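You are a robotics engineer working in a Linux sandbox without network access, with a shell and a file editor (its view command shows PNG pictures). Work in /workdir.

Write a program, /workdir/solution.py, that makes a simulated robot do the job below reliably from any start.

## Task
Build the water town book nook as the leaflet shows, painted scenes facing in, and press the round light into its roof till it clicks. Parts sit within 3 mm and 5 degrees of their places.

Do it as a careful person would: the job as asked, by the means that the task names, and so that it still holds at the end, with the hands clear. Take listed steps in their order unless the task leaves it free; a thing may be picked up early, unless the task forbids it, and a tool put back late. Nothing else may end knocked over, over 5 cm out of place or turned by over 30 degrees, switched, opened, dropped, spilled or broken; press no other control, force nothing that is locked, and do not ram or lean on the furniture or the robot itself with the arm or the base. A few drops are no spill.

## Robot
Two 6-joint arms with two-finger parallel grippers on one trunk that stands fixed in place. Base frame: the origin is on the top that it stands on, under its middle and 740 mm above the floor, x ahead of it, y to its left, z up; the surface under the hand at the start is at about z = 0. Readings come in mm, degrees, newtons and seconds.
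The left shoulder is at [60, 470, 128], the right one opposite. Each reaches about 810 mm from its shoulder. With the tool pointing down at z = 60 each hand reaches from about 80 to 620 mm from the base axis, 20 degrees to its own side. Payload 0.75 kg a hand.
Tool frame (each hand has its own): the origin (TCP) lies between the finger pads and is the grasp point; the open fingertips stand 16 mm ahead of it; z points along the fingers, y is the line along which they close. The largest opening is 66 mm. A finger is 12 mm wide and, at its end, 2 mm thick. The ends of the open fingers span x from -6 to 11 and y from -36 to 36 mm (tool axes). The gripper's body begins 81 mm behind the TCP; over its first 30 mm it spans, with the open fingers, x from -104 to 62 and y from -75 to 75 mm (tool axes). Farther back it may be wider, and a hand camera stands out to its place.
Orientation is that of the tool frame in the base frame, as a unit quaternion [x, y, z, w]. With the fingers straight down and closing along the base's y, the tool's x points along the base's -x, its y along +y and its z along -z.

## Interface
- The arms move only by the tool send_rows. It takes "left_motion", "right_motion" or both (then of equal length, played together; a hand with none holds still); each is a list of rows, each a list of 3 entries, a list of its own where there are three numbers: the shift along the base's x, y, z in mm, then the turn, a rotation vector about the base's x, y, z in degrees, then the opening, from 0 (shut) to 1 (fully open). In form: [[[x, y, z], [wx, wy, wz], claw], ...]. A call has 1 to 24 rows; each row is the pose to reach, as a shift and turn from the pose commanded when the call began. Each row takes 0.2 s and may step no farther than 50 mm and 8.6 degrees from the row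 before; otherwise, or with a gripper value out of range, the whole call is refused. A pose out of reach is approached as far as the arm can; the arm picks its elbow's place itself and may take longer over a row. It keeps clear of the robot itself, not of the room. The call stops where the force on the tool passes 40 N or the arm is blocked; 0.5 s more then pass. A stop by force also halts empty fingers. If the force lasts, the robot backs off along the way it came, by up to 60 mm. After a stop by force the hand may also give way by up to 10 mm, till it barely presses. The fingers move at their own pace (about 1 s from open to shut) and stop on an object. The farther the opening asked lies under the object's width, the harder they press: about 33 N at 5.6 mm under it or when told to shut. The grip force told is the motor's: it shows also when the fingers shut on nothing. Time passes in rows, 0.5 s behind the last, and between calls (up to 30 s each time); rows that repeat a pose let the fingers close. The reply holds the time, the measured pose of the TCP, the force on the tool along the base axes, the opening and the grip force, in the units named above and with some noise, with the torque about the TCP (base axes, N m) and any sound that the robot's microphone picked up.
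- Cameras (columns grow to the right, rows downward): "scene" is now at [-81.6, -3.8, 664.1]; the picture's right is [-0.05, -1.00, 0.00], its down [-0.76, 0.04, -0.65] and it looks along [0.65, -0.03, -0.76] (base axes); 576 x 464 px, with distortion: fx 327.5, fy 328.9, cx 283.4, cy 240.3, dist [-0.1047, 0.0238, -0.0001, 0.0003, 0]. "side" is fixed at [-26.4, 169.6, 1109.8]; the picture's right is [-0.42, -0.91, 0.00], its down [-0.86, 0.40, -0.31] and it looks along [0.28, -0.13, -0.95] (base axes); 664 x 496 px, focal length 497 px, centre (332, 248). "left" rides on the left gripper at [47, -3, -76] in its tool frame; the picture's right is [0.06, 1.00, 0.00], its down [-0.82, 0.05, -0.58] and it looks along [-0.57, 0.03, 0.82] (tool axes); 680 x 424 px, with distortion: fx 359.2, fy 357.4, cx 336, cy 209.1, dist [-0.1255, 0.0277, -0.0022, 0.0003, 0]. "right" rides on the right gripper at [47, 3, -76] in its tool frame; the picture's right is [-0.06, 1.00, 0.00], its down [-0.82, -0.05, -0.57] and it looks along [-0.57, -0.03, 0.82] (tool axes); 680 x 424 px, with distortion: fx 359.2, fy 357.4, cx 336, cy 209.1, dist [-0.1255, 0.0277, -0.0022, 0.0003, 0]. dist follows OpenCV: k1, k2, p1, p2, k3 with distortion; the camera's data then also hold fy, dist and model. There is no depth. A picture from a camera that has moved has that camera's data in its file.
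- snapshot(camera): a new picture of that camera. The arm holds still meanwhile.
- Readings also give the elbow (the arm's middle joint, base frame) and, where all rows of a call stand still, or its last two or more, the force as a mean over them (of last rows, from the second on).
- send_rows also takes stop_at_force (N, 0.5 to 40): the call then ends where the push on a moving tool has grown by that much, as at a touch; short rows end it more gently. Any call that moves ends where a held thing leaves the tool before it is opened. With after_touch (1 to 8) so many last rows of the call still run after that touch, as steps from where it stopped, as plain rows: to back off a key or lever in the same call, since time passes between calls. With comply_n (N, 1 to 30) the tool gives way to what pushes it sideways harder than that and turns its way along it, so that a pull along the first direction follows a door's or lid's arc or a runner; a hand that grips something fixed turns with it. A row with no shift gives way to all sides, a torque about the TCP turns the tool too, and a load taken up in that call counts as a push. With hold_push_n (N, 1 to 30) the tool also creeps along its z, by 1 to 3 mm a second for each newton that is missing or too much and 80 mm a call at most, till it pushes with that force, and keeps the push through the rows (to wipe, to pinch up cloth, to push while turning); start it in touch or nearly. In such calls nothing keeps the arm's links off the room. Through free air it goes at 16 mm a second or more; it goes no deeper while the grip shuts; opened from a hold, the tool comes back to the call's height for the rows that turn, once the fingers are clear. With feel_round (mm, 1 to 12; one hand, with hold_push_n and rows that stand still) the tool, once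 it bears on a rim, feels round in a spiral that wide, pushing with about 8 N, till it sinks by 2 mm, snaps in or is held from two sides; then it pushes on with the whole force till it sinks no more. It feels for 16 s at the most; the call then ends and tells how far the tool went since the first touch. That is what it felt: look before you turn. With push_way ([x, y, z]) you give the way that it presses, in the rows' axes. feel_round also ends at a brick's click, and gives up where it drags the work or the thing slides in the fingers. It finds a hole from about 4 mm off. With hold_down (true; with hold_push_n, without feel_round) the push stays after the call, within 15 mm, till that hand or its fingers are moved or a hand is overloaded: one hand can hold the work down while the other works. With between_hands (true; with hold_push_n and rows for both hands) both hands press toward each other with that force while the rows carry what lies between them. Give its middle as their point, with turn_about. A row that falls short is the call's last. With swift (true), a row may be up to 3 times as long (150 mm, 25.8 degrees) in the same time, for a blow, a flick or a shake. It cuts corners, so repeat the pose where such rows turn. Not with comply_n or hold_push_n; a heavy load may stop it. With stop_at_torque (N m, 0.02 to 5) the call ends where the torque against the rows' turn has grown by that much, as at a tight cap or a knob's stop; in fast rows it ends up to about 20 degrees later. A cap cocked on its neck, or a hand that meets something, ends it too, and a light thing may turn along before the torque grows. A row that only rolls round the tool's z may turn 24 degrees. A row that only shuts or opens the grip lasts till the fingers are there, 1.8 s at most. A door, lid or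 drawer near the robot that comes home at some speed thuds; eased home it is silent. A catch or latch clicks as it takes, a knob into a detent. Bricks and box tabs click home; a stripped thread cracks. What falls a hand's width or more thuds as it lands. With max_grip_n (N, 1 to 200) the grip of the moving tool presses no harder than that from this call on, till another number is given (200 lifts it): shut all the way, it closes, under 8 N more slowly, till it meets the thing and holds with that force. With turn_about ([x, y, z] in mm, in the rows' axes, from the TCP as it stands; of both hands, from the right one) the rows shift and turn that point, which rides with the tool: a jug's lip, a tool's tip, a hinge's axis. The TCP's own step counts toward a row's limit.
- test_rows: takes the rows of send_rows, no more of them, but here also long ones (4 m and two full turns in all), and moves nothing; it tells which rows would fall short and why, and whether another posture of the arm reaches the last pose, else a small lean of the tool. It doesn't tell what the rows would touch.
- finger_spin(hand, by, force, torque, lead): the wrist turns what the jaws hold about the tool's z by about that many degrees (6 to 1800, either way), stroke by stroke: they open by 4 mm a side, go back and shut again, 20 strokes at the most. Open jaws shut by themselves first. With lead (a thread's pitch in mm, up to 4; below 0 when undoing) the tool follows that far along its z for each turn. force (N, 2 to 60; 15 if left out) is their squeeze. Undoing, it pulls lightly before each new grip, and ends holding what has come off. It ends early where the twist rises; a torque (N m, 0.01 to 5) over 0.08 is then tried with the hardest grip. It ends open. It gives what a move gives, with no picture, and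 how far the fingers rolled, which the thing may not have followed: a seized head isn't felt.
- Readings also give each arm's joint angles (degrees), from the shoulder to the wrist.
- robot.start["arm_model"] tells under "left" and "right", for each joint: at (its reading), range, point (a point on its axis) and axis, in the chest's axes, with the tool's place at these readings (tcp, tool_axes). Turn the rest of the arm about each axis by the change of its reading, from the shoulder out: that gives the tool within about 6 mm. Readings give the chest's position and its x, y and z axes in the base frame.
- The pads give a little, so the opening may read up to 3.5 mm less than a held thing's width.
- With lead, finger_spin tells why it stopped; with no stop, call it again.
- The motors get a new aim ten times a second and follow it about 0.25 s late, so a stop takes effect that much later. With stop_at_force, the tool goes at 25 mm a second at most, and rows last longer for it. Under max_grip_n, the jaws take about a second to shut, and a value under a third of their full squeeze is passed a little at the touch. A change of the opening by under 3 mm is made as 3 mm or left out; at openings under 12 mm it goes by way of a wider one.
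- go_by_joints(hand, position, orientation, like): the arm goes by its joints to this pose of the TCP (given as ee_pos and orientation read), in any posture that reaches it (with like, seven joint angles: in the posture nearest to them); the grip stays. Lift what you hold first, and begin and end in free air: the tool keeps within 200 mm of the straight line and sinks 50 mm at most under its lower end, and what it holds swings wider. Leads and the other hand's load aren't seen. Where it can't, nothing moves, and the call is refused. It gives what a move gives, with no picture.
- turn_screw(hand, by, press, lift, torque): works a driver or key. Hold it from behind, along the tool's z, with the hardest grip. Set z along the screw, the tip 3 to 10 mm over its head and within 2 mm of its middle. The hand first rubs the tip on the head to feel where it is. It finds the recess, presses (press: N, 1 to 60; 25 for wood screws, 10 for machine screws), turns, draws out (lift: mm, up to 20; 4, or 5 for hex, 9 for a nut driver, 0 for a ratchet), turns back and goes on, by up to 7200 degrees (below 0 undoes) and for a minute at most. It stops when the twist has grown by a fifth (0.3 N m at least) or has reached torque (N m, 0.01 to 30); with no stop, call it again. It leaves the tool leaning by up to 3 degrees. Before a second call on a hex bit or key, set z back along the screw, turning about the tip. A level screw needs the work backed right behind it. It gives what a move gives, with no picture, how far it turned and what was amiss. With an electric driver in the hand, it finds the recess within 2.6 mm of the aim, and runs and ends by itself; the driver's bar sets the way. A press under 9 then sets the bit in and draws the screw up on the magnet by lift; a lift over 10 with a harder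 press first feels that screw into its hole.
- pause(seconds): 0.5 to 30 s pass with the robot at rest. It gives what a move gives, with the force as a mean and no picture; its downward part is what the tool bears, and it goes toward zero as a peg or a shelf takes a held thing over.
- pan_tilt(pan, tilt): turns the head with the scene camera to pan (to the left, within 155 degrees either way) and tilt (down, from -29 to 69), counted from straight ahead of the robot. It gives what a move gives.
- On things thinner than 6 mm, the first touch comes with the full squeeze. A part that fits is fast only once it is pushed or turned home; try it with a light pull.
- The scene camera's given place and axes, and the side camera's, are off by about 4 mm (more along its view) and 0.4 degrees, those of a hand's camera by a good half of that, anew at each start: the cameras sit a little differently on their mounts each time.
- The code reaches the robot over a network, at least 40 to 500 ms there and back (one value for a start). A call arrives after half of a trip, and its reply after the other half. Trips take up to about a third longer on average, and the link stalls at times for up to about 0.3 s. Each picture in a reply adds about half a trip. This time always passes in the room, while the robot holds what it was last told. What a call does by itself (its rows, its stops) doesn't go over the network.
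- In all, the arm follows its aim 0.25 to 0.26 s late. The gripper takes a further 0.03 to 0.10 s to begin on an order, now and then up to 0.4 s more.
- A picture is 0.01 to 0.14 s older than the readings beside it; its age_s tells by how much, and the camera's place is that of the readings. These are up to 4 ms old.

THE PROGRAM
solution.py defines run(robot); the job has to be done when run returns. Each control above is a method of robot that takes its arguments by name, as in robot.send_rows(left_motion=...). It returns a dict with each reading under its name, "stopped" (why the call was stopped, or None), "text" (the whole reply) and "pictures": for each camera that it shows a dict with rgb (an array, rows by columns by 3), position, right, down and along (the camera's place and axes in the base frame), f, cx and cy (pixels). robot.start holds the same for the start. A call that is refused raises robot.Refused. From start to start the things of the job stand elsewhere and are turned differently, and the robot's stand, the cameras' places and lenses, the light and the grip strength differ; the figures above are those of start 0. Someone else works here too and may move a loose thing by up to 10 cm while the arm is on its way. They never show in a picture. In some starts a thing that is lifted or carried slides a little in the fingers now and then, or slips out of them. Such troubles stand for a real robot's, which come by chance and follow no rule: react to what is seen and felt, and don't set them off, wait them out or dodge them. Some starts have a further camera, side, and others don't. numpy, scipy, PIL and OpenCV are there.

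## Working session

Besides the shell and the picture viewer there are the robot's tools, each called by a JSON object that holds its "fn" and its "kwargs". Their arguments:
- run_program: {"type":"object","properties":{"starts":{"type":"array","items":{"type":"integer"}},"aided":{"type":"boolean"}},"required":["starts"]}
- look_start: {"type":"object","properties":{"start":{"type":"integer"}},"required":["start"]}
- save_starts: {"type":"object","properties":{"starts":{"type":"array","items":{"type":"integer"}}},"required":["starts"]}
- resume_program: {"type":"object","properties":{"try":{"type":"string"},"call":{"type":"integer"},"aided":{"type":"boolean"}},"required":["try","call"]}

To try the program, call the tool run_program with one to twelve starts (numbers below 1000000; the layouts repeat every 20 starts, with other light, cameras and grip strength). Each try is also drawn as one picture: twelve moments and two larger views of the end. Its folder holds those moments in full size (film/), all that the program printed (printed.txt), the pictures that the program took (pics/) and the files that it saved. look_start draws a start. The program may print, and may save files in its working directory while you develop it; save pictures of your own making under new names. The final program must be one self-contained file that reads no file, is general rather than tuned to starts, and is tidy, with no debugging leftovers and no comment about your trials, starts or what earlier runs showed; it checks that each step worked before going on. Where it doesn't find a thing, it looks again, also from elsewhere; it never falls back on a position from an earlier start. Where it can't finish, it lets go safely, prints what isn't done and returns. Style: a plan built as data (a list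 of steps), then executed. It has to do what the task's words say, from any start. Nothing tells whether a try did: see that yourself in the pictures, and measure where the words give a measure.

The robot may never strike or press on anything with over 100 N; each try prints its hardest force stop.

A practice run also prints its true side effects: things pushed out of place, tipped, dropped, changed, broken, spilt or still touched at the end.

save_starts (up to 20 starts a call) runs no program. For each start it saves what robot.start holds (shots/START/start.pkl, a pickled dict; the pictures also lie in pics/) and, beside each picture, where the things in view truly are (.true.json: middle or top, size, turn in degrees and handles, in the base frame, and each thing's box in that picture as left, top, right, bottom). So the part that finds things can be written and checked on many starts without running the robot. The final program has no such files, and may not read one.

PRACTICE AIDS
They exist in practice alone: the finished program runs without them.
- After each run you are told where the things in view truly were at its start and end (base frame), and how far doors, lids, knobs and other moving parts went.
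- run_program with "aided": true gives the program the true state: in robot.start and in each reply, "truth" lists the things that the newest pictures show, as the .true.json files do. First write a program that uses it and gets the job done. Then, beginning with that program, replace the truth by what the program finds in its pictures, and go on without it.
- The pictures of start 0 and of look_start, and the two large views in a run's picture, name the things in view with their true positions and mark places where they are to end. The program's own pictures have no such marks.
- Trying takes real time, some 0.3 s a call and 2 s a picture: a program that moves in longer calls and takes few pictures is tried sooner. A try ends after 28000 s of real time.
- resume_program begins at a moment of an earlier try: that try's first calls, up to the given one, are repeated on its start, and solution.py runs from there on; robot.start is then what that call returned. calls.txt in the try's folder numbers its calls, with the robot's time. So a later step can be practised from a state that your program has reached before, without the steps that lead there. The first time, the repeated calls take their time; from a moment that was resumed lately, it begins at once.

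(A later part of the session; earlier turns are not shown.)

{"fn": "run_program", "kwargs": {"starts": [618,718,818,400,406,409,410,413], "aided": true}}

```text
start 618: the program ran to its end; ended at 1733 s after 822 calls; force stops 0; side effects: none; picture: runs/016_start618/film.png
truly, at the start (base frame, mm): red pagoda middle [484.0, -19.0, 59.0], turned -20.0 degrees; willow tree middle [334.0, 125.0, 27.0], turned -124.0 degrees; lamp post middle [255.0, 100.0, 48.0], turned -90.0 degrees; canal boat middle [256.0, 401.0, 10.0], turned -69.0 degrees; arched bridge middle [171.0, -165.0, 23.0], turned -73.0 degrees; night sky panel middle [475.0, 100.0, 91.0], turned -90.0 degrees; moon gate panel middle [475.0, 250.0, 91.0], turned -90.0 degrees; green side wall middle [350.0, 350.0, 91.0], turned -90.0 degrees; red side wall middle [360.0, -420.0, 91.0], turned 90.0 degrees; lantern beam middle [371.0, -176.0, 31.0], turned 70.0 degrees; nook roof middle [330.0, -325.0, 23.0], turned -90.0 degrees; round light middle [370.0, 269.0, 22.0], turned 105.0 degrees; nook plinth middle [320.0, -35.0, 20.0], turned -90.0 degrees; nook kit board middle [360.0, -35.0, 28.0], turned -90.0 degrees; book nook leaflet middle [625.0, -235.0, 133.0], turned -90.0 degrees
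truly, at the end (base frame, mm): red pagoda middle [372.0, -61.0, 67.0], turned 0.0 degrees; willow tree middle [367.0, -8.0, 65.0], turned 91.0 degrees; lamp post middle [274.0, -65.0, 56.0], turned -180.0 degrees; canal boat middle [279.0, -30.0, 36.0], turned -90.0 degrees; arched bridge middle [324.0, -34.0, 40.0], turned 90.0 degrees; night sky panel middle [397.0, -34.0, 99.0], turned -90.0 degrees; moon gate panel middle [241.0, -34.0, 99.0], turned -90.0 degrees; green side wall middle [319.0, 16.0, 99.0], turned -90.0 degrees; red side wall middle [319.0, -84.0, 99.0], turned 90.0 degrees; nook roof middle [318.0, -34.0, 185.0], turned -90.0 degrees; round light middle [318.0, -34.0, 198.0], turned -15.0 degrees; book nook leaflet middle [625.0, -235.0, 133.0], turned -90.0 degrees
tree: the left arm stopped: stopped in row 20 (left hand): the held thing left the tool; the commanded pose is now the measured one
CHECK sky loose [0.  0.2 0.1] [-0.   2.4 -0. ]
calls 823 clock 1732.7 cpu 79

start 718: the program ran to its end; ended at 1864 s after 842 calls; force stops 0; side effects: none; picture: runs/016_start718/film.png
truly, at the start (base frame, mm): red pagoda middle [484.0, -19.0, 59.0], turned -20.0 degrees; willow tree middle [334.0, 125.0, 27.0], turned -124.0 degrees; lamp post middle [255.0, 100.0, 48.0], turned -90.0 degrees; canal boat middle [256.0, 401.0, 10.0], turned -69.0 degrees; arched bridge middle [171.0, -165.0, 23.0], turned -73.0 degrees; night sky panel middle [475.0, 100.0, 91.0], turned -90.0 degrees; moon gate panel middle [475.0, 250.0, 91.0], turned -90.0 degrees; green side wall middle [350.0, 350.0, 91.0], turned -90.0 degrees; red side wall middle [360.0, -420.0, 91.0], turned 90.0 degrees; lantern beam middle [371.0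, -176.0, 31.0], turned 70.0 degrees; nook roof middle [330.0, -325.0, 23.0], turned -90.0 degrees; round light middle [370.0, 269.0, 22.0], turned 105.0 degrees; nook plinth middle [320.0, -35.0, 20.0], turned -90.0 degrees; nook kit board middle [360.0, -35.0, 28.0], turned -90.0 degrees; book nook leaflet middle [625.0, -235.0, 133.0], turned -90.0 degrees
truly, at the end (base frame, mm): red pagoda middle [372.0, -61.0, 67.0], turned 0.0 degrees; willow tree middle [367.0, -8.0, 65.0], turned 89.0 degrees; lamp post middle [274.0, -65.0, 56.0], turned 180.0 degrees; canal boat middle [280.0, -31.0, 36.0], turned -90.0 degrees; arched bridge middle [324.0, -34.0, 40.0], turned -90.0 degrees; night sky panel middle [398.0, -34.0, 99.0], turned -90.0 degrees; moon gate panel middle [242.0, -34.0, 99.0], turned -90.0 degrees; green side wall middle [320.0, 16.0, 99.0], turned -90.0 degrees; red side wall middle [320.0, -84.0, 99.0], turned 90.0 degrees; lantern beam middle [320.0, -34.0, 159.0], turned 90.0 degrees; nook roof middle [319.0, -34.0, 185.0], turned -90.0 degrees; round light middle [319.0, -34.0, 198.0], turned -14.0 degrees; book nook leaflet middle [625.0, -235.0, 133.0], turned -90.0 degrees
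CHECK sky loose [0.5 0.1 0.2] [-0.1 -2.7 -0.1]
CHECK sky loose [-0.1 -0.3  0. ] [-0.   2.5  0.1]
calls 843 clock 1863.8 cpu 84

start 818: the program ran to its end; ended at 1616 s after 776 calls; force stops 0; side effects: none; picture: runs/016_start818/film.png
truly, at the start (base frame, mm): red pagoda middle [484.0, -19.0, 59.0], turned -20.0 degrees; willow tree middle [334.0, 125.0, 27.0], turned -124.0 degrees; lamp post middle [255.0, 100.0, 48.0], turned -90.0 degrees; canal boat middle [256.0, 401.0, 10.0], turned -69.0 degrees; arched bridge middle [171.0, -165.0, 23.0], turned -73.0 degrees; night sky panel middle [475.0, 100.0, 91.0], turned -90.0 degrees; moon gate panel middle [475.0, 250.0, 91.0], turned -90.0 degrees; green side wall middle [350.0, 350.0, 91.0], turned -90.0 degrees; red side wall middle [360.0, -420.0, 91.0], turned 90.0 degrees; lantern beam middle [371.0, -176.0, 31.0], turned 70.0 degrees; nook roof middle [330.0, -325.0, 23.0], turned -90.0 degrees; round light middle [370.0, 269.0, 22.0], turned 105.0 degrees; nook plinth middle [320.0, -35.0, 20.0], turned -90.0 degrees; nook kit board middle [360.0, -35.0, 28.0], turned -90.0 degrees; book nook leaflet middle [625.0, -235.0, 133.0], turned -90.0 degrees
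truly, at the end (base frame, mm): red pagoda middle [372.0, -61.0, 67.0], turned 0.0 degrees; willow tree middle [367.0, -8.0, 65.0], turned 90.0 degrees; lamp post middle [273.0, -66.0, 56.0], turned 179.0 degrees; canal boat middle [280.0, -31.0, 36.0], turned -90.0 degrees; arched bridge middle [323.0, -35.0, 40.0], turned -90.0 degrees; night sky panel middle [397.0, -34.0, 99.0], turned -90.0 degrees; moon gate panel middle [241.0, -34.0, 99.0], turned -90.0 degrees; green side wall middle [319.0, 16.0, 99.0], turned -90.0 degrees; red side wall middle [319.0, -84.0, 99.0], turned 90.0 degrees; lantern beam middle [319.0, -34.0, 159.0], turned 90.0 degrees; nook roof middle [319.0, -34.0, 185.0], turned -90.0 degrees; round light middle [319.0, -34.0, 198.0], turned -29.0 degrees; book nook leaflet middle [625.0, -235.0, 133.0], turned -90.0 degrees
calls 777 clock 1616.0 cpu 84

start 400: the program ran to its end; ended at 1549 s after 751 calls; force stops 0; side effects: none; picture: runs/016_start400/film.png
truly, at the start (base frame, mm): red pagoda middle [375.0, 115.0, 59.0], turned -77.0 degrees; willow tree middle [468.0, -12.0, 27.0], turned 126.0 degrees; lamp post middle [255.0, 100.0, 48.0], turned -90.0 degrees; canal boat middle [171.0, 178.0, 19.0], turned -112.0 degrees; arched bridge middle [189.0, -173.0, 28.0], turned -34.0 degrees; night sky panel middle [475.0, 100.0, 91.0], turned -90.0 degrees; moon gate panel middle [475.0, 250.0, 91.0], turned -90.0 degrees; green side wall middle [350.0, 350.0, 91.0], turned -90.0 degrees; red side wall middle [360.0, -420.0, 91.0], turned 90.0 degrees; lantern beam middle [450.0, -207.0, 31.0], turned 10.0 degrees; nook roof middle [330.0, -325.0, 23.0], turned -90.0 degrees; nook plinth middle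 [320.0, -35.0, 20.0], turned -90.0 degrees; nook kit board middle [360.0, -35.0, 28.0], turned -90.0 degrees; book nook leaflet middle [625.0, -235.0, 133.0], turned -90.0 degrees
truly, at the end (base frame, mm): red pagoda middle [372.0, -61.0, 67.0], turned 180.0 degrees; lamp post middle [274.0, -65.0, 56.0], turned 180.0 degrees; canal boat middle [280.0, -30.0, 36.0], turned 90.0 degrees; arched bridge middle [324.0, -34.0, 40.0], turned -90.0 degrees; night sky panel middle [398.0, -34.0, 99.0], turned -90.0 degrees; moon gate panel middle [242.0, -34.0, 99.0], turned -90.0 degrees; green side wall middle [320.0, 16.0, 99.0], turned -90.0 degrees; red side wall middle [320.0, -84.0, 99.0], turned 90.0 degrees; lantern beam middle [320.0, -33.0, 159.0], turned 90.0 degrees; nook roof middle [319.0, -33.0, 185.0], turned -90.0 degrees; round light middle [319.0, -33.0, 198.0], turned 150.0 degrees; book nook leaflet middle [625.0, -235.0, 133.0], turned -90.0 degrees
red wall: the right arm stopped: stopped in row 7 (right hand): the held thing left the tool; the commanded pose is now the measured one
calls 752 clock 1549.1 cpu 76

start 406: the program ran to its end; ended at 1544 s after 699 calls; force stops 0; side effects: none; picture: runs/016_start406/film.png
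truly, at the start (base frame, mm): red pagoda middle [408.0, 188.0, 59.0], turned -96.0 degrees; willow tree middle [365.0, 300.0, 27.0], turned 28.0 degrees; lamp post middle [255.0, 100.0, 48.0], turned -90.0 degrees; canal boat middle [202.0, 211.0, 19.0], turned -117.0 degrees; arched bridge middle [202.0, -193.0, 23.0], turned 85.0 degrees; night sky panel middle [475.0, 100.0, 91.0], turned -90.0 degrees; moon gate panel middle [475.0, 250.0, 91.0], turned -90.0 degrees; green side wall middle [350.0, 350.0, 91.0], turned -90.0 degrees; red side wall middle [360.0, -420.0, 91.0], turned 90.0 degrees; lantern beam middle [357.0, -477.0, 22.0], turned -153.0 degrees; nook roof middle [330.0, -325.0, 23.0], turned -90.0 degrees; round light middle [506.0, 340.0, 22.0], turned 5.0 degrees; nook plinth middle [320.0, -35.0, 20.0], turned -90.0 degrees; nook kit board middle [360.0, -35.0, 28.0], turned -90.0 degrees; book nook leaflet middle [626.0, -240.0, 133.0], turned -89.0 degrees
truly, at the end (base frame, mm): red pagoda middle [372.0, -61.0, 67.0], turned -180.0 degrees; willow tree middle [367.0, -8.0, 65.0], turned 90.0 degrees; lamp post middle [273.0, -65.0, 56.0], turned 180.0 degrees; canal boat middle [280.0, -30.0, 36.0], turned 90.0 degrees; arched bridge middle [324.0, -34.0, 40.0], turned -90.0 degrees; night sky panel middle [397.0, -34.0, 99.0], turned -90.0 degrees; moon gate panel middle [242.0, -34.0, 99.0], turned -90.0 degrees; green side wall middle [320.0, 16.0, 99.0], turned -90.0 degrees; red side wall middle [319.0, -84.0, 99.0], turned 90.0 degrees; lantern beam middle [320.0, -34.0, 159.0], turned -90.0 degrees; nook roof middle [320.0, -34.0, 185.0], turned -90.0 degrees; round light middle [320.0, -34.0, 198.0], turned 55.0 degrees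; book nook leaflet middle [626.0, -240.0, 133.0], turned -89.0 degrees
calls 700 clock 1544.2 cpu 83

start 409: the program ran to its end; ended at 1512 s after 695 calls; force stops 0; side effects: none; picture: runs/016_start409/film.png
truly, at the start (base frame, mm): red pagoda middle [468.0, -85.0, 59.0], turned 132.0 degrees; willow tree middle [623.0, 199.0, 18.0], turned -177.0 degrees; lamp post middle [255.0, 50.0, 48.0], turned -90.0 degrees; canal boat middle [241.0, 145.0, 28.0], turned 61.0 degrees; arched bridge middle [176.0, -234.0, 23.0], turned 63.0 degrees; night sky panel middle [475.0, 50.0, 91.0], turned -90.0 degrees; moon gate panel middle [475.0, 200.0, 91.0], turned -90.0 degrees; green side wall middle [350.0, 300.0, 91.0], turned -90.0 degrees; red side wall middle [360.0, -470.0, 91.0], turned 90.0 degrees; lantern beam middle [382.0, -281.0, 31.0], turned -13.0 degrees; nook roof middle [330.0, -375.0, 23.0], turned -90.0 degrees; round light middle [412.0, 90.0, 22.0], turned -99.0 degrees; nook plinth middle [320.0, -85.0, 20.0], turned -90.0 degrees; nook kit board middle [360.0, -85.0, 28.0], turned -90.0 degrees; book nook leaflet middle [625.0, -285.0, 133.0], turned -90.0 degrees
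truly, at the end (base frame, mm): red pagoda middle [372.0, -112.0, 67.0], turned 179.0 degrees; willow tree middle [367.0, -59.0, 65.0], turned 2.0 degrees; lamp post middle [274.0, -115.0, 56.0], turned 179.0 degrees; canal boat middle [280.0, -80.0, 36.0], turned -89.0 degrees; arched bridge middle [148.0, -203.0, 10.0], turned 68.0 degrees; night sky panel middle [398.0, -85.0, 99.0], turned -90.0 degrees; moon gate panel middle [242.0, -85.0, 99.0], turned -90.0 degrees; green side wall middle [320.0, -35.0, 99.0], turned -90.0 degrees; red side wall middle [320.0, -135.0, 99.0], turned 90.0 degrees; lantern beam middle [320.0, -85.0, 159.0], turned 90.0 degrees; nook roof middle [320.0, -85.0, 185.0], turned 90.0 degrees; round light middle [320.0, -85.0, 198.0], turned -157.0 degrees; book nook leaflet middle [625.0, -285.0, 133.0], turned -90.0 degrees
bridge: the right arm stopped: stopped in row 8 (right hand): the held thing left the tool; the commanded pose is now the measured one
bridge: no hand can take the bridge where it lies
bridge: no hand can take the bridge where it lies
bridge: no hand can take the bridge where it lies
bridge: no hand can take the bridge where it lies
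bridge: no hand can take the bridge where it lies
bridge: no hand can take the bridge where it lies
bridge: no hand can take the bridge where it lies
bridge: no hand can take the bridge where it lies
bridge: no hand can take the bridge where it lies
FAILED bridge
calls 696 clock 1511.4 cpu 97

start 410: the program ran to its end; ended at 1443 s after 752 calls; force stops 0; side effects: none; picture: runs/016_start410/film.png
truly, at the start (base frame, mm): red pagoda middle [427.0, 71.0, 59.0], turned 24.0 degrees; willow tree middle [333.0, 213.0, 27.0], turned 146.0 degrees; lamp post middle [255.0, 100.0, 48.0], turned -90.0 degrees; canal boat middle [156.0, 79.0, 19.0], turned -25.0 degrees; arched bridge middle [176.0, -182.0, 23.0], turned -156.0 degrees; night sky panel middle [475.0, 100.0, 91.0], turned -90.0 degrees; moon gate panel middle [475.0, 250.0, 91.0], turned -90.0 degrees; green side wall middle [350.0, 350.0, 91.0], turned -90.0 degrees; red side wall middle [360.0, -420.0, 91.0], turned 90.0 degrees; lantern beam middle [412.0, -169.0, 31.0], turned -102.0 degrees; nook roof middle [330.0, -325.0, 23.0], turned -90.0 degrees; round light middle [423.0, 252.0, 22.0], turned 140.0 degrees; nook plinth middle [320.0, -35.0, 20.0], turned -90.0 degrees; nook kit board middle [360.0, -35.0, 28.0], turned -90.0 degrees; book nook leaflet middle [625.0, -235.0, 133.0], turned -90.0 degrees
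truly, at the end (base frame, mm): red pagoda middle [372.0, -61.0, 67.0], turned -91.0 degrees; willow tree middle [367.0, -8.0, 65.0], turned 90.0 degrees; lamp post middle [273.0, -66.0, 56.0], turned 180.0 degrees; canal boat middle [280.0, -30.0, 36.0], turned -91.0 degrees; arched bridge middle [324.0, -34.0, 40.0], turned -90.0 degrees; night sky panel middle [397.0, -34.0, 99.0], turned -90.0 degrees; moon gate panel middle [242.0, -34.0, 99.0], turned -90.0 degrees; green side wall middle [319.0, 15.0, 99.0], turned -90.0 degrees; red side wall middle [319.0, -84.0, 99.0], turned 90.0 degrees; lantern beam middle [319.0, -35.0, 159.0], turned -90.0 degrees; nook roof middle [320.0, -35.0, 185.0], turned -90.0 degrees; round light middle [320.0, -35.0, 198.0], turned 40.0 degrees; book nook leaflet middle [625.0, -235.0, 133.0], turned -90.0 degrees
CHECK green wall loose [-0.3 -0.7  0.1] [ 0.  -2.3 -0.4]
calls 753 clock 1443.0 cpu 74

start 413: the program ran to its end; ended at 1347 s after 704 calls; force stops 0; side effects: none; picture: runs/016_start413/film.png
truly, at the start (base frame, mm): red pagoda middle [324.0, 132.0, 59.0], turned -25.0 degrees; willow tree middle [365.0, 212.0, 27.0], turned 94.0 degrees; lamp post middle [255.0, 100.0, 48.0], turned -90.0 degrees; canal boat middle [236.0, 317.0, 28.0], turned 117.0 degrees; arched bridge middle [280.0, -157.0, 32.0], turned -175.0 degrees; night sky panel middle [475.0, 100.0, 91.0], turned -90.0 degrees; moon gate panel middle [475.0, 250.0, 91.0], turned -90.0 degrees; green side wall middle [350.0, 350.0, 91.0], turned -90.0 degrees; red side wall middle [360.0, -420.0, 91.0], turned 90.0 degrees; lantern beam middle [481.0, -336.0, 31.0], turned -109.0 degrees; nook roof middle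 [330.0, -325.0, 23.0], turned -90.0 degrees; round light middle [304.0, 297.0, 22.0], turned 82.0 degrees; nook plinth middle [320.0, -35.0, 20.0], turned -90.0 degrees; nook kit board middle [360.0, -35.0, 28.0], turned -90.0 degrees; book nook leaflet middle [624.0, -249.0, 133.0], turned -90.0 degrees
truly, at the end (base frame, mm): red pagoda middle [372.0, -61.0, 67.0], turned 0.0 degrees; willow tree middle [367.0, -8.0, 65.0], turned 90.0 degrees; lamp post middle [273.0, -65.0, 56.0], turned 179.0 degrees; canal boat middle [280.0, -30.0, 36.0], turned 91.0 degrees; arched bridge middle [323.0, -34.0, 40.0], turned -90.0 degrees; night sky panel middle [397.0, -34.0, 99.0], turned -90.0 degrees; moon gate panel middle [241.0, -34.0, 99.0], turned -90.0 degrees; green side wall middle [319.0, 15.0, 99.0], turned -90.0 degrees; red side wall middle [319.0, -85.0, 99.0], turned 90.0 degrees; lantern beam middle [319.0, -36.0, 159.0], turned -90.0 degrees; nook roof middle [318.0, -35.0, 185.0], turned -90.0 degrees; round light middle [318.0, -35.0, 198.0], turned 156.0 degrees; book nook leaflet middle [624.0, -249.0, 133.0], turned -90.0 degrees
calls 705 clock 1347.2 cpu 76
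```

```bash
cd /workdir
grep -H "left the tool" runs/*/printed.txt | sed 's/; the commanded.*//; s/runs\///; s/printed.txt://' ; ls runs | wc -l; grep -n "left the tool" -B4 -A12 runs/016_start409/trace.txt | cut -c1-200
```

```text
009_start1/TROUBLE in bear the left arm stopped: stopped in row 6 (left hand): the held thing left the tool
012_start103/tree: the left arm stopped: stopped in row 8 (left hand): the held thing left the tool
013_start211/roof: the right arm stopped: stopped in row 5 (right hand): the held thing left the tool
015_start305/gate: the left arm stopped: stopped in row 8 (left hand): the held thing left the tool
015_start318/roof: the right arm stopped: stopped in row 6 (right hand): the held thing left the tool
015_start318/roof: the right arm stopped: stopped in row 7 (right hand): the held thing left the tool
016_start400/red wall: the right arm stopped: stopped in row 7 (right hand): the held thing left the tool
016_start409/bridge: the right arm stopped: stopped in row 8 (right hand): the held thing left the tool
016_start618/tree: the left arm stopped: stopped in row 20 (left hand): the held thing left the tool
67
95- 193  491.7     steer r [ 1.   1.4 -7.5] [ 0.8 -0.6 -0.2] -> [-0.3  0.8  0.4] [ 1.6 -0.8 -0. ] F [-0.6 -2.1  1.8]
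96- 194  493.0     steer r [-0.3  0.8  0.4] [ 1.6 -0.8 -0. ] -> [-0.6  0.3  0.3] [ 1.4 -0.6 -0. ] F [-0.2 -0.1 -1. ]
97- 195  495.0     bear 0 moved [0.2 0.6 0.3] [-0.  -0.2  0.2] F [0.6 2.2 0.5] w 43.8
98- 196  497.0     open r 0 -> 19.4
99: 197  501.4     REPLY send_rows {'stopped': 'stopped in row 8 (right hand): the held thing left the tool; the commanded pose is now the measured one', 'stopped in row 8 (right hand)': 'the held thi
100: 198  501.4 TROUBLE in take the right arm stopped: stopped in row 8 (right hand): the held thing left the tool; the commanded pose is now the measured one
101- 198  501.4   recover
102- 199  502.8   let_go
103- 200  504.8     open r 44 -> 44.2
104- 201  507.5   advance
105- 201  507.5   find_again
106- 210  523.6 found 4 views; missing []
107- 210  523.6   take
108- 212  532.1 TROUBLE in plan_move no hand can take the bridge where it lies
109- 212  532.1   recover
110- 212  532.1   advance
111- 212  532.1   take
112- 212  532.1 TROUBLE in plan_move no hand can take the bridge where it lies
```

```bash
cd /workdir && ls runs/016_start409/film runs/016_start409/pics | head -30; ls runs/016_start409/pics | wc -l; cat dev/e2.py dev/rec.py dev/mock.py
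```

```text
runs/016_start409/film:
00_0s.png
01_25s.png
02_82s.png
03_131s.png
04_225s.png
05_357s.png
06_498s.png
07_778s.png
08_914s.png
09_1074s.png
10_1321s.png
11_1512s.png

runs/016_start409/pics:
000_left.json
000_left.png
000_right.json
000_right.png
000_scene.json
000_scene.png
000_side.json
000_side.png
008_scene.json
008_scene.png
009_scene.json
009_scene.png
012_left.json
012_left.png
018_left.json
328
@recorded
def run(robot):
    b = Builder(robot); robot.note = b.room.arms; TR['b'] = b
    b.survey()
    for step in PLAN:
        save_state(b, step.part)
        if not b.do(step):
            note('FAILED', step.part, loud=True); b.finish()
            if step.onto or b.room.parts[step.part].clips: break
    b.finish()
import pickle, time, traceback
np.set_printoptions(suppress=True, linewidth=200, precision=2)
class Recorder:
    def __init__(s, robot):
        s._r = robot; s.Refused = robot.Refused; s.start = robot.start; s.log = [('start', {}, s._pack(robot.start), {})]; s.note = {}; s.clock = 0
    def _pack(s, rep):
        rep = dict(rep)
        rep['pictures'] = {k: dict(v, rgb=cv2.imencode('.png', v['rgb'])[1]) for k, v in rep.get('pictures', {}).items()}
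        return rep
    def __getattr__(s, name):
        def call(**kw):
            try: rep = getattr(s._r, name)(**kw)
            except s.Refused as e:
                s.log.append((name, kw, {'refused': str(e)}, {})); print('REFUSED', name, e); raise
            s.clock = rep.get('clock', s.clock)
            odd = {k: v for k, v in rep.items() if v and not k.startswith(('left', 'right', 'chest', 'head')) and k not in ('text', 'clock', 'truth', 'pictures')}
            if odd and 'note' in globals(): note('    REPLY', name, odd)
            s.log.append((name, kw, s._pack(rep), {h: a.aim.copy() for h, a in s.note.items()}))
            return rep
        return call
def recorded(job):
    def run(robot):
        if type(robot).__name__ == 'Replay': return job(robot)
        rec = Recorder(robot); t = time.process_time()
        try: job(rec)
        except Exception: print(traceback.format_exc()[-1500:])
        finally: pickle.dump(rec.log, open('log.pkl', 'wb')); print('calls', len(rec.log), 'clock', rec.clock, 'cpu', round(time.process_time() - t))
    return run
# kinematic mock: no vision, perfect joints. usage: mock.py layouts...
exec(open('/workdir/dev/g1.py').read().split("if __name__")[0])
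import traceback
class Mock:
    class Refused(Exception): pass
    def __init__(s,k):
        s.start=pickle.load(open(f'/workdir/shots/{k}/start.pkl','rb')); s.rep=dict(s.start,stopped=None); s.clock=0; s.calls=0; s.pics=0
        s.aim={h:reading(s.start,h) for h in HANDS}; s.log=[]; s.q={h:solve_joints(SHOULDERS[h],s.aim[h]) for h in HANDS}
    def put(s,h,aim):
        q=solve_joints(SHOULDERS[h],aim)
        if np.isnan(q).any(): print('OUT OF REACH',h); return
        w=weight_on_joints(q); c=q+DROOP*w; f=FRICTION+DRAG*abs(w); s.q[h]=np.clip(s.q[h],c-f,c+f)
        P=chain(SHOULDERS[h],s.q[h])[3]
        s.rep[h+'_ee_pos']=P[:3,3]; s.rep[h+'_orientation']=Rotation.from_matrix(P[:3,:3]).as_quat()
    def send_rows(s,**kw):
        s.calls+=1
        for h in HANDS:
            if h+'_motion' in kw:
                rows=kw[h+'_motion']; A=s.aim[h]; s.clock+=.2*len(rows)+.8
                for d,w,c in rows: s.aim[h]=frame(Rotation.from_rotvec(w,degrees=True).as_matrix()@A[:3,:3],A[:3,3]+d); s.put(h,s.aim[h])
                s.rep[h+'_gripper_width']=max(66*c,s.width if c==0 else 0)
        return s.rep
    def go_by_joints(s,hand,position,orientation,like=None): s.aim[hand]=frame(Rotation.from_quat(orientation).as_matrix(),position); s.put(hand,s.aim[hand]); return s.rep
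    def pause(s,seconds): s.clock+=seconds; return s.rep
    def pan_tilt(s,**k): return s.rep
    def snapshot(s,camera): s.pics+=1; return {'pictures':{camera:s.start['pictures'][camera]}}
def fit(sights,unknowns,reaches=0):
    for s in sights: s.match,s.length=.9,500
    return 1
Eyes.orient=lambda s,v: (setattr(v.camera,'spread',Calibration.NOISE),True)[1]
Eyes.balance=lambda s,v: None
_pm=Builder.plan_move
def pm(b,part):
    r=m=_pm(b,part); b.robot.width=m.grip.width; print(' %s:%s%d%s'%(part.name[:3],m.arm.hand[0],round(np.arccos(-m.tool[2,2])/DEG),'' if m.final else '>'),end='',flush=True); return r
Builder.plan_move=pm
Eyes.roll=lambda s,part,pose,*a: pose
_ph=Fitting.post_helper
def ph(f,*a):
    _ph(f,*a); e=(f.helper.pose@f.helper.calibration.mount())[:3,3]-apply(f.goal,f.part.tip); print('(%.0f,%.0f)'%(np.arctan2(e[1],e[0])/DEG,np.arctan2(e[2],np.hypot(*e[:2]))/DEG),end='',flush=True)
Fitting.post_helper=ph
def bear(a,point,n):
    if a.load and n==6: a.glide(shift(z=-3)@a.pose)
    if not a.load and n>15: a.room.clicked=True
Arm.bear=bear
_g=Arm.glide
def gl(a,goal,*r,**k):
    try: _g(a,goal,*r,**k)
    except Trouble: print('\nGLIDE',traceback.extract_stack()[-2].name,(a.joints/DEG).round(),(a.solve(goal)/DEG).round()); raise
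Arm.glide=gl
for k in map(int,sys.argv[1:]):
    W=world(k).room.parts; rob=Mock(k); b=Builder(rob); rob.b=b; t=time.time(); print(k,end='')
    Eyes.search=lambda s,part,views:(.9,W[part.name].pose if W[part.name].pose is not None else shift(355,397,3))
    try:
        b.survey()
        for step in PLAN:
            if not b.do(step,4):
                print(' !!FAILED',step.part); p=b.room.parts[step.part]; p.pose=p.goals(b.plinth)[0]; p.state='placed'
                for a in b.arms: a.load=None
        b.finish()
    except Exception: print(traceback.format_exc()[-900:])
    print(' | clock',round(rob.clock),'calls',rob.calls,'pics',rob.pics,'cpu',round(time.time()-t))
```

```bash
cd /workdir && cat dev/g1.py; cat src/c_shape.py | sed -n 1,125p; ls dev
```

```text
exec(open('/workdir/dev/lib.py').read())
ORDER=['tree','pagoda','bridge','boat','lamp','sky','green wall','red wall','gate','beam','roof','light']
def world(k,extra=0):
    st=pickle.load(open(f'/workdir/shots/{k}/start.pkl','rb')); s=Scout(Feed(st)); T=truth(k)
    for a in s.arms: a.read=PARKED[a.hand].copy()
    s.plinth.pose=shift(*T['nook plinth']['centre'][:2],31)
    for n,p in s.room.parts.items():
        if n=='plinth' or NAMES[n] not in T: continue
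        t=T[NAMES[n]]; R=turn('z',t['yaw']+(180 if 'wall' in n else 90))
        if n=='tree': R=turn('z',t['yaw']-90)@turn('y',91)
        if n=='boat' and t['tilt']>45: R=turn('z',t['yaw']+270+extra)@turn('x',t['tilt'])
        p.pose=shift(*t['centre'])@R@shift(*-p.shape.middle)
    return s
if __name__=='__main__':
  for k in range(20):
    s=world(k); out=[]; t=time.time()
    for n in ORDER:
        p=s.room.parts[n]
        if p.pose is None: out.append('?'); p.pose=s.plinth.pose@p.place; continue
        goals=[s.plinth.pose@p.place@turn('z',a) for a in p.turns[::max(1,len(p.turns)//8)]]
        C=choices(s.room,p,p.pose,goals,s.arms)
        if C: c=C[0]; out.append('%s%2d/%4.1f'%(c.arm.hand[0],round(np.arccos(-c.tool[2,2])/DEG),c.cost))
        else: out.append('--NONE--')
        p.pose=goals[0]
    print('%2d'%k,' '.join(out),round(time.time()-t))
# ------------------------------------------------------------------ shapes

def block(x, y, z):
    """Corners of a box. Each extent is a (from, to) pair, or a width about zero."""
    spans = [s if np.ndim(s) else (-s / 2, s / 2) for s in (x, y, z)]
    return np.array(list(itertools.product(*spans)), float)


def circle(radius, z, sides=32, at=(0, 0)):
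    angles = np.arange(sides) * 2 * np.pi / sides
    return np.c_[at[0] + radius * np.cos(angles), at[1] + radius * np.sin(angles), np.full(sides, z)]


def turned(profile, sides=32, at=(0, 0)):
    """Corners of a round body, from (radius, height) pairs."""
    return np.vstack([circle(radius, z, sides, at) for radius, z in profile])


def tapered(profile, at=(0, 0)):
    """Corners of a square body, from (width, height) pairs."""
    return np.vstack([block(width, width, (z, z)) for width, z in profile]) + (*at, 0)


def slab(outline, thickness):
    """Corners of a sheet that lies across the x axis, from (y, z) pairs."""
    return np.array([(x, y, z) for x in (-thickness / 2, thickness / 2) for y, z in outline], float)


def mirrored(outline):
    return list(outline) + [(-y, z) for y, z in reversed(outline)]


def rectangle(x, y, z):
    """Outline of a flat box, corner after corner."""
    corners = np.unique(block(x, y, z), axis=0)
    return corners[[0, 1, 3, 2]]


def hull_of(corners):
    """Face planes (normal, offset) and edges (two ends, two faces) of a convex body."""
    hull = ConvexHull(corners)
    _, first, face = np.unique(np.round(hull.equations * (300, 300, 300, 10)), axis=0,
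                               return_index=True, return_inverse=True)
    edges = [(*np.delete(simplex, k), face[i], face[j])
             for i, simplex in enumerate(hull.simplices) for k, j in enumerate(hull.neighbors[i])
             if face[i] < face[j]]
    return hull.equations[first], np.array(edges)


class Shape:
    """Convex solids, with points along all the edges that a camera may see.

    A solid is (corners, colour). A coat (facing, from height, colour) repaints the faces that look
    one way. A mark is a flat figure on a face: (outline, facing, colour inside, colour around).
    Solids of the vague colour hide what is behind them, but have no edges to look for.
    """

    def __init__(self, solids, marks=(), coats=(), spacing=2.0, vague=None):
        self.solids = [corners for corners, _ in solids]
        self.corners = np.vstack(self.solids)
        self.middle = (self.corners.min(0) + self.corners.max(0)) / 2
        self.half = self.corners.max(0) - self.middle
        self.radius = np.linalg.norm(self.corners - self.middle, axis=1).max()
        hulls = [hull_of(corners) for corners in self.solids]
        self.planes = np.vstack([planes for planes, _ in hulls])
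        self.starts = np.cumsum([0] + [len(planes) for planes, _ in hulls[:-1]])
        paints = np.array([PAINT[colour] for _, colour in solids])
        lines = [(corners[a], corners[b], planes[[f, g], :3], corners.mean(0), paints[[k, k]], k)
                 for k, (corners, (planes, edges)) in enumerate(zip(self.solids, hulls))
                 for a, b, f, g in edges if solids[k][1] != vague]
        lines += [(a, b, [facing, facing], outline.mean(0), [PAINT[inside], PAINT[around]], -1)
                  for outline, facing, inside, around in marks
                  for a, b in zip(outline, np.roll(outline, 1, axis=0))]
        a, b, faces, within, colours, owner = (np.array(column) for column in zip(*lines))
        length = np.linalg.norm(b - a, axis=1)
        count = np.ceil(length / spacing).astype(int)
        line = np.repeat(np.arange(len(a)), count)
        share = np.concatenate([(np.arange(n) + 0.5) / n for n in count])
        points = a[line] + share[:, None] * (b - a)[line]
        twins = (paints == colours[line, :1]) & (np.arange(len(solids)) != owner[line, None])
        seam = np.zeros(len(line), bool)
        for one, two in (faces[line].swapaxes(0, 1), faces[line, ::-1].swapaxes(0, 1)):
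            seam |= (((self.depths(points + 0.2 * one - 0.3 * two) < 0) & twins).any(1)
                     & (self.depths(points + 0.2 * one + 0.3 * two) > 0).all(1))
        keep = (~seam | (owner[line] < 0)) & (self.depths(points) > -0.3).all(1)
        line, self.points = line[keep], points[keep]
        self.along, self.length = unit(b - a)[line], (length / count)[line]
        self.faces, self.within, self.colours = faces[line], within[line], colours[line]
        self.marked = owner[line] < 0
        self.sharp = (self.faces[:, 0] * self.faces[:, 1]).sum(1) < 0.6
        self.widths = np.full(self.colours.shape, 1e6)
        for facing, height, colour in coats:
            covered = (self.points[:, 2] >= height) & ~self.marked
            coated = (self.faces @ facing > 0.99) & covered[:, None]
            self.colours[coated] = PAINT[colour]
            self.widths[coated[:, ::-1]] = np.ptp(self.corners @ facing)

    def depths(self, points):
        """How far each point lies outside each solid (below zero: inside)."""
        heights = points @ self.planes[:, :3].T + self.planes[:, 3]
        return np.maximum.reduceat(heights, self.starts, axis=1)

    def distances(self, points, care):
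        """At least how far each point is from the shape; coarse beyond the distances cared for."""
        distance = np.linalg.norm(np.maximum(np.abs(points - self.middle) - self.half, 0), axis=1)
        near = distance < care
        exact = self.depths(points[near]).min(1)
        distance[near] = np.where(exact < 0, exact, np.maximum(exact, distance[near]))
        return distance

    def hides(self, eye, points, swell=0.0):
        """Which points lie behind this shape, seen from the eye."""
        rays = points - eye
        towards = self.middle - eye
        nearest = np.clip(rays @ towards / (rays**2).sum(1), 0, 1)
        hidden = np.linalg.norm(nearest[:, None] * rays - towards, axis=1) < self.radius + swell + 1
        slope = (rays[hidden] @ self.planes[:, :3].T).astype(np.float32)
        slope[np.abs(slope) < 1e-6] = 1e-6
        cross = (swell - self.planes[:, 3] - self.planes[:, :3] @ eye).astype(np.float32) / slope
        enter = np.maximum.reduceat(np.where(slope < 0, cross, 0), self.starts, axis=1)
        leave = np.minimum.reduceat(np.where(slope > 0, cross, 1), self.starts, axis=1)
        hidden[hidden] = (np.maximum(enter, 0) < np.minimum(leave, 1)).any(1)
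        return hidden


build.py
col.py
crop.py
e1.py
e2.py
e3.py
e4.py
ed.py
f1.py
f2.py
fin.py
fuzz.py
g1.py
g2.py
g3.py
g4.py
g5.py
hist.py
j1.py
j2.py
j3.py
j4.py
j5.py
j6.py
j7.py
j8.py
k1.pkl
k1.py
k2.py
k3.py
k4.py
lib.py
m1.py
m2.py
m3.py
m4.py
m5.py
m6.py
m7.py
m8.py
m9.py
mfit.py
mock.py
names.py
ov.py
pal.py
pal0.py
rec.py
refit.py
replay.py
selfc.py
sheet.py
slip.py
slipstat.py
sum.py
t1.py
t10.py
t11.py
t2.py
t3.py
t4.py
t5.py
t6.py
t7.py
t8.py
t9.py
tr.sh
trace.py
truth.py
tt.py
x2.py
xlib.py
z.py
```

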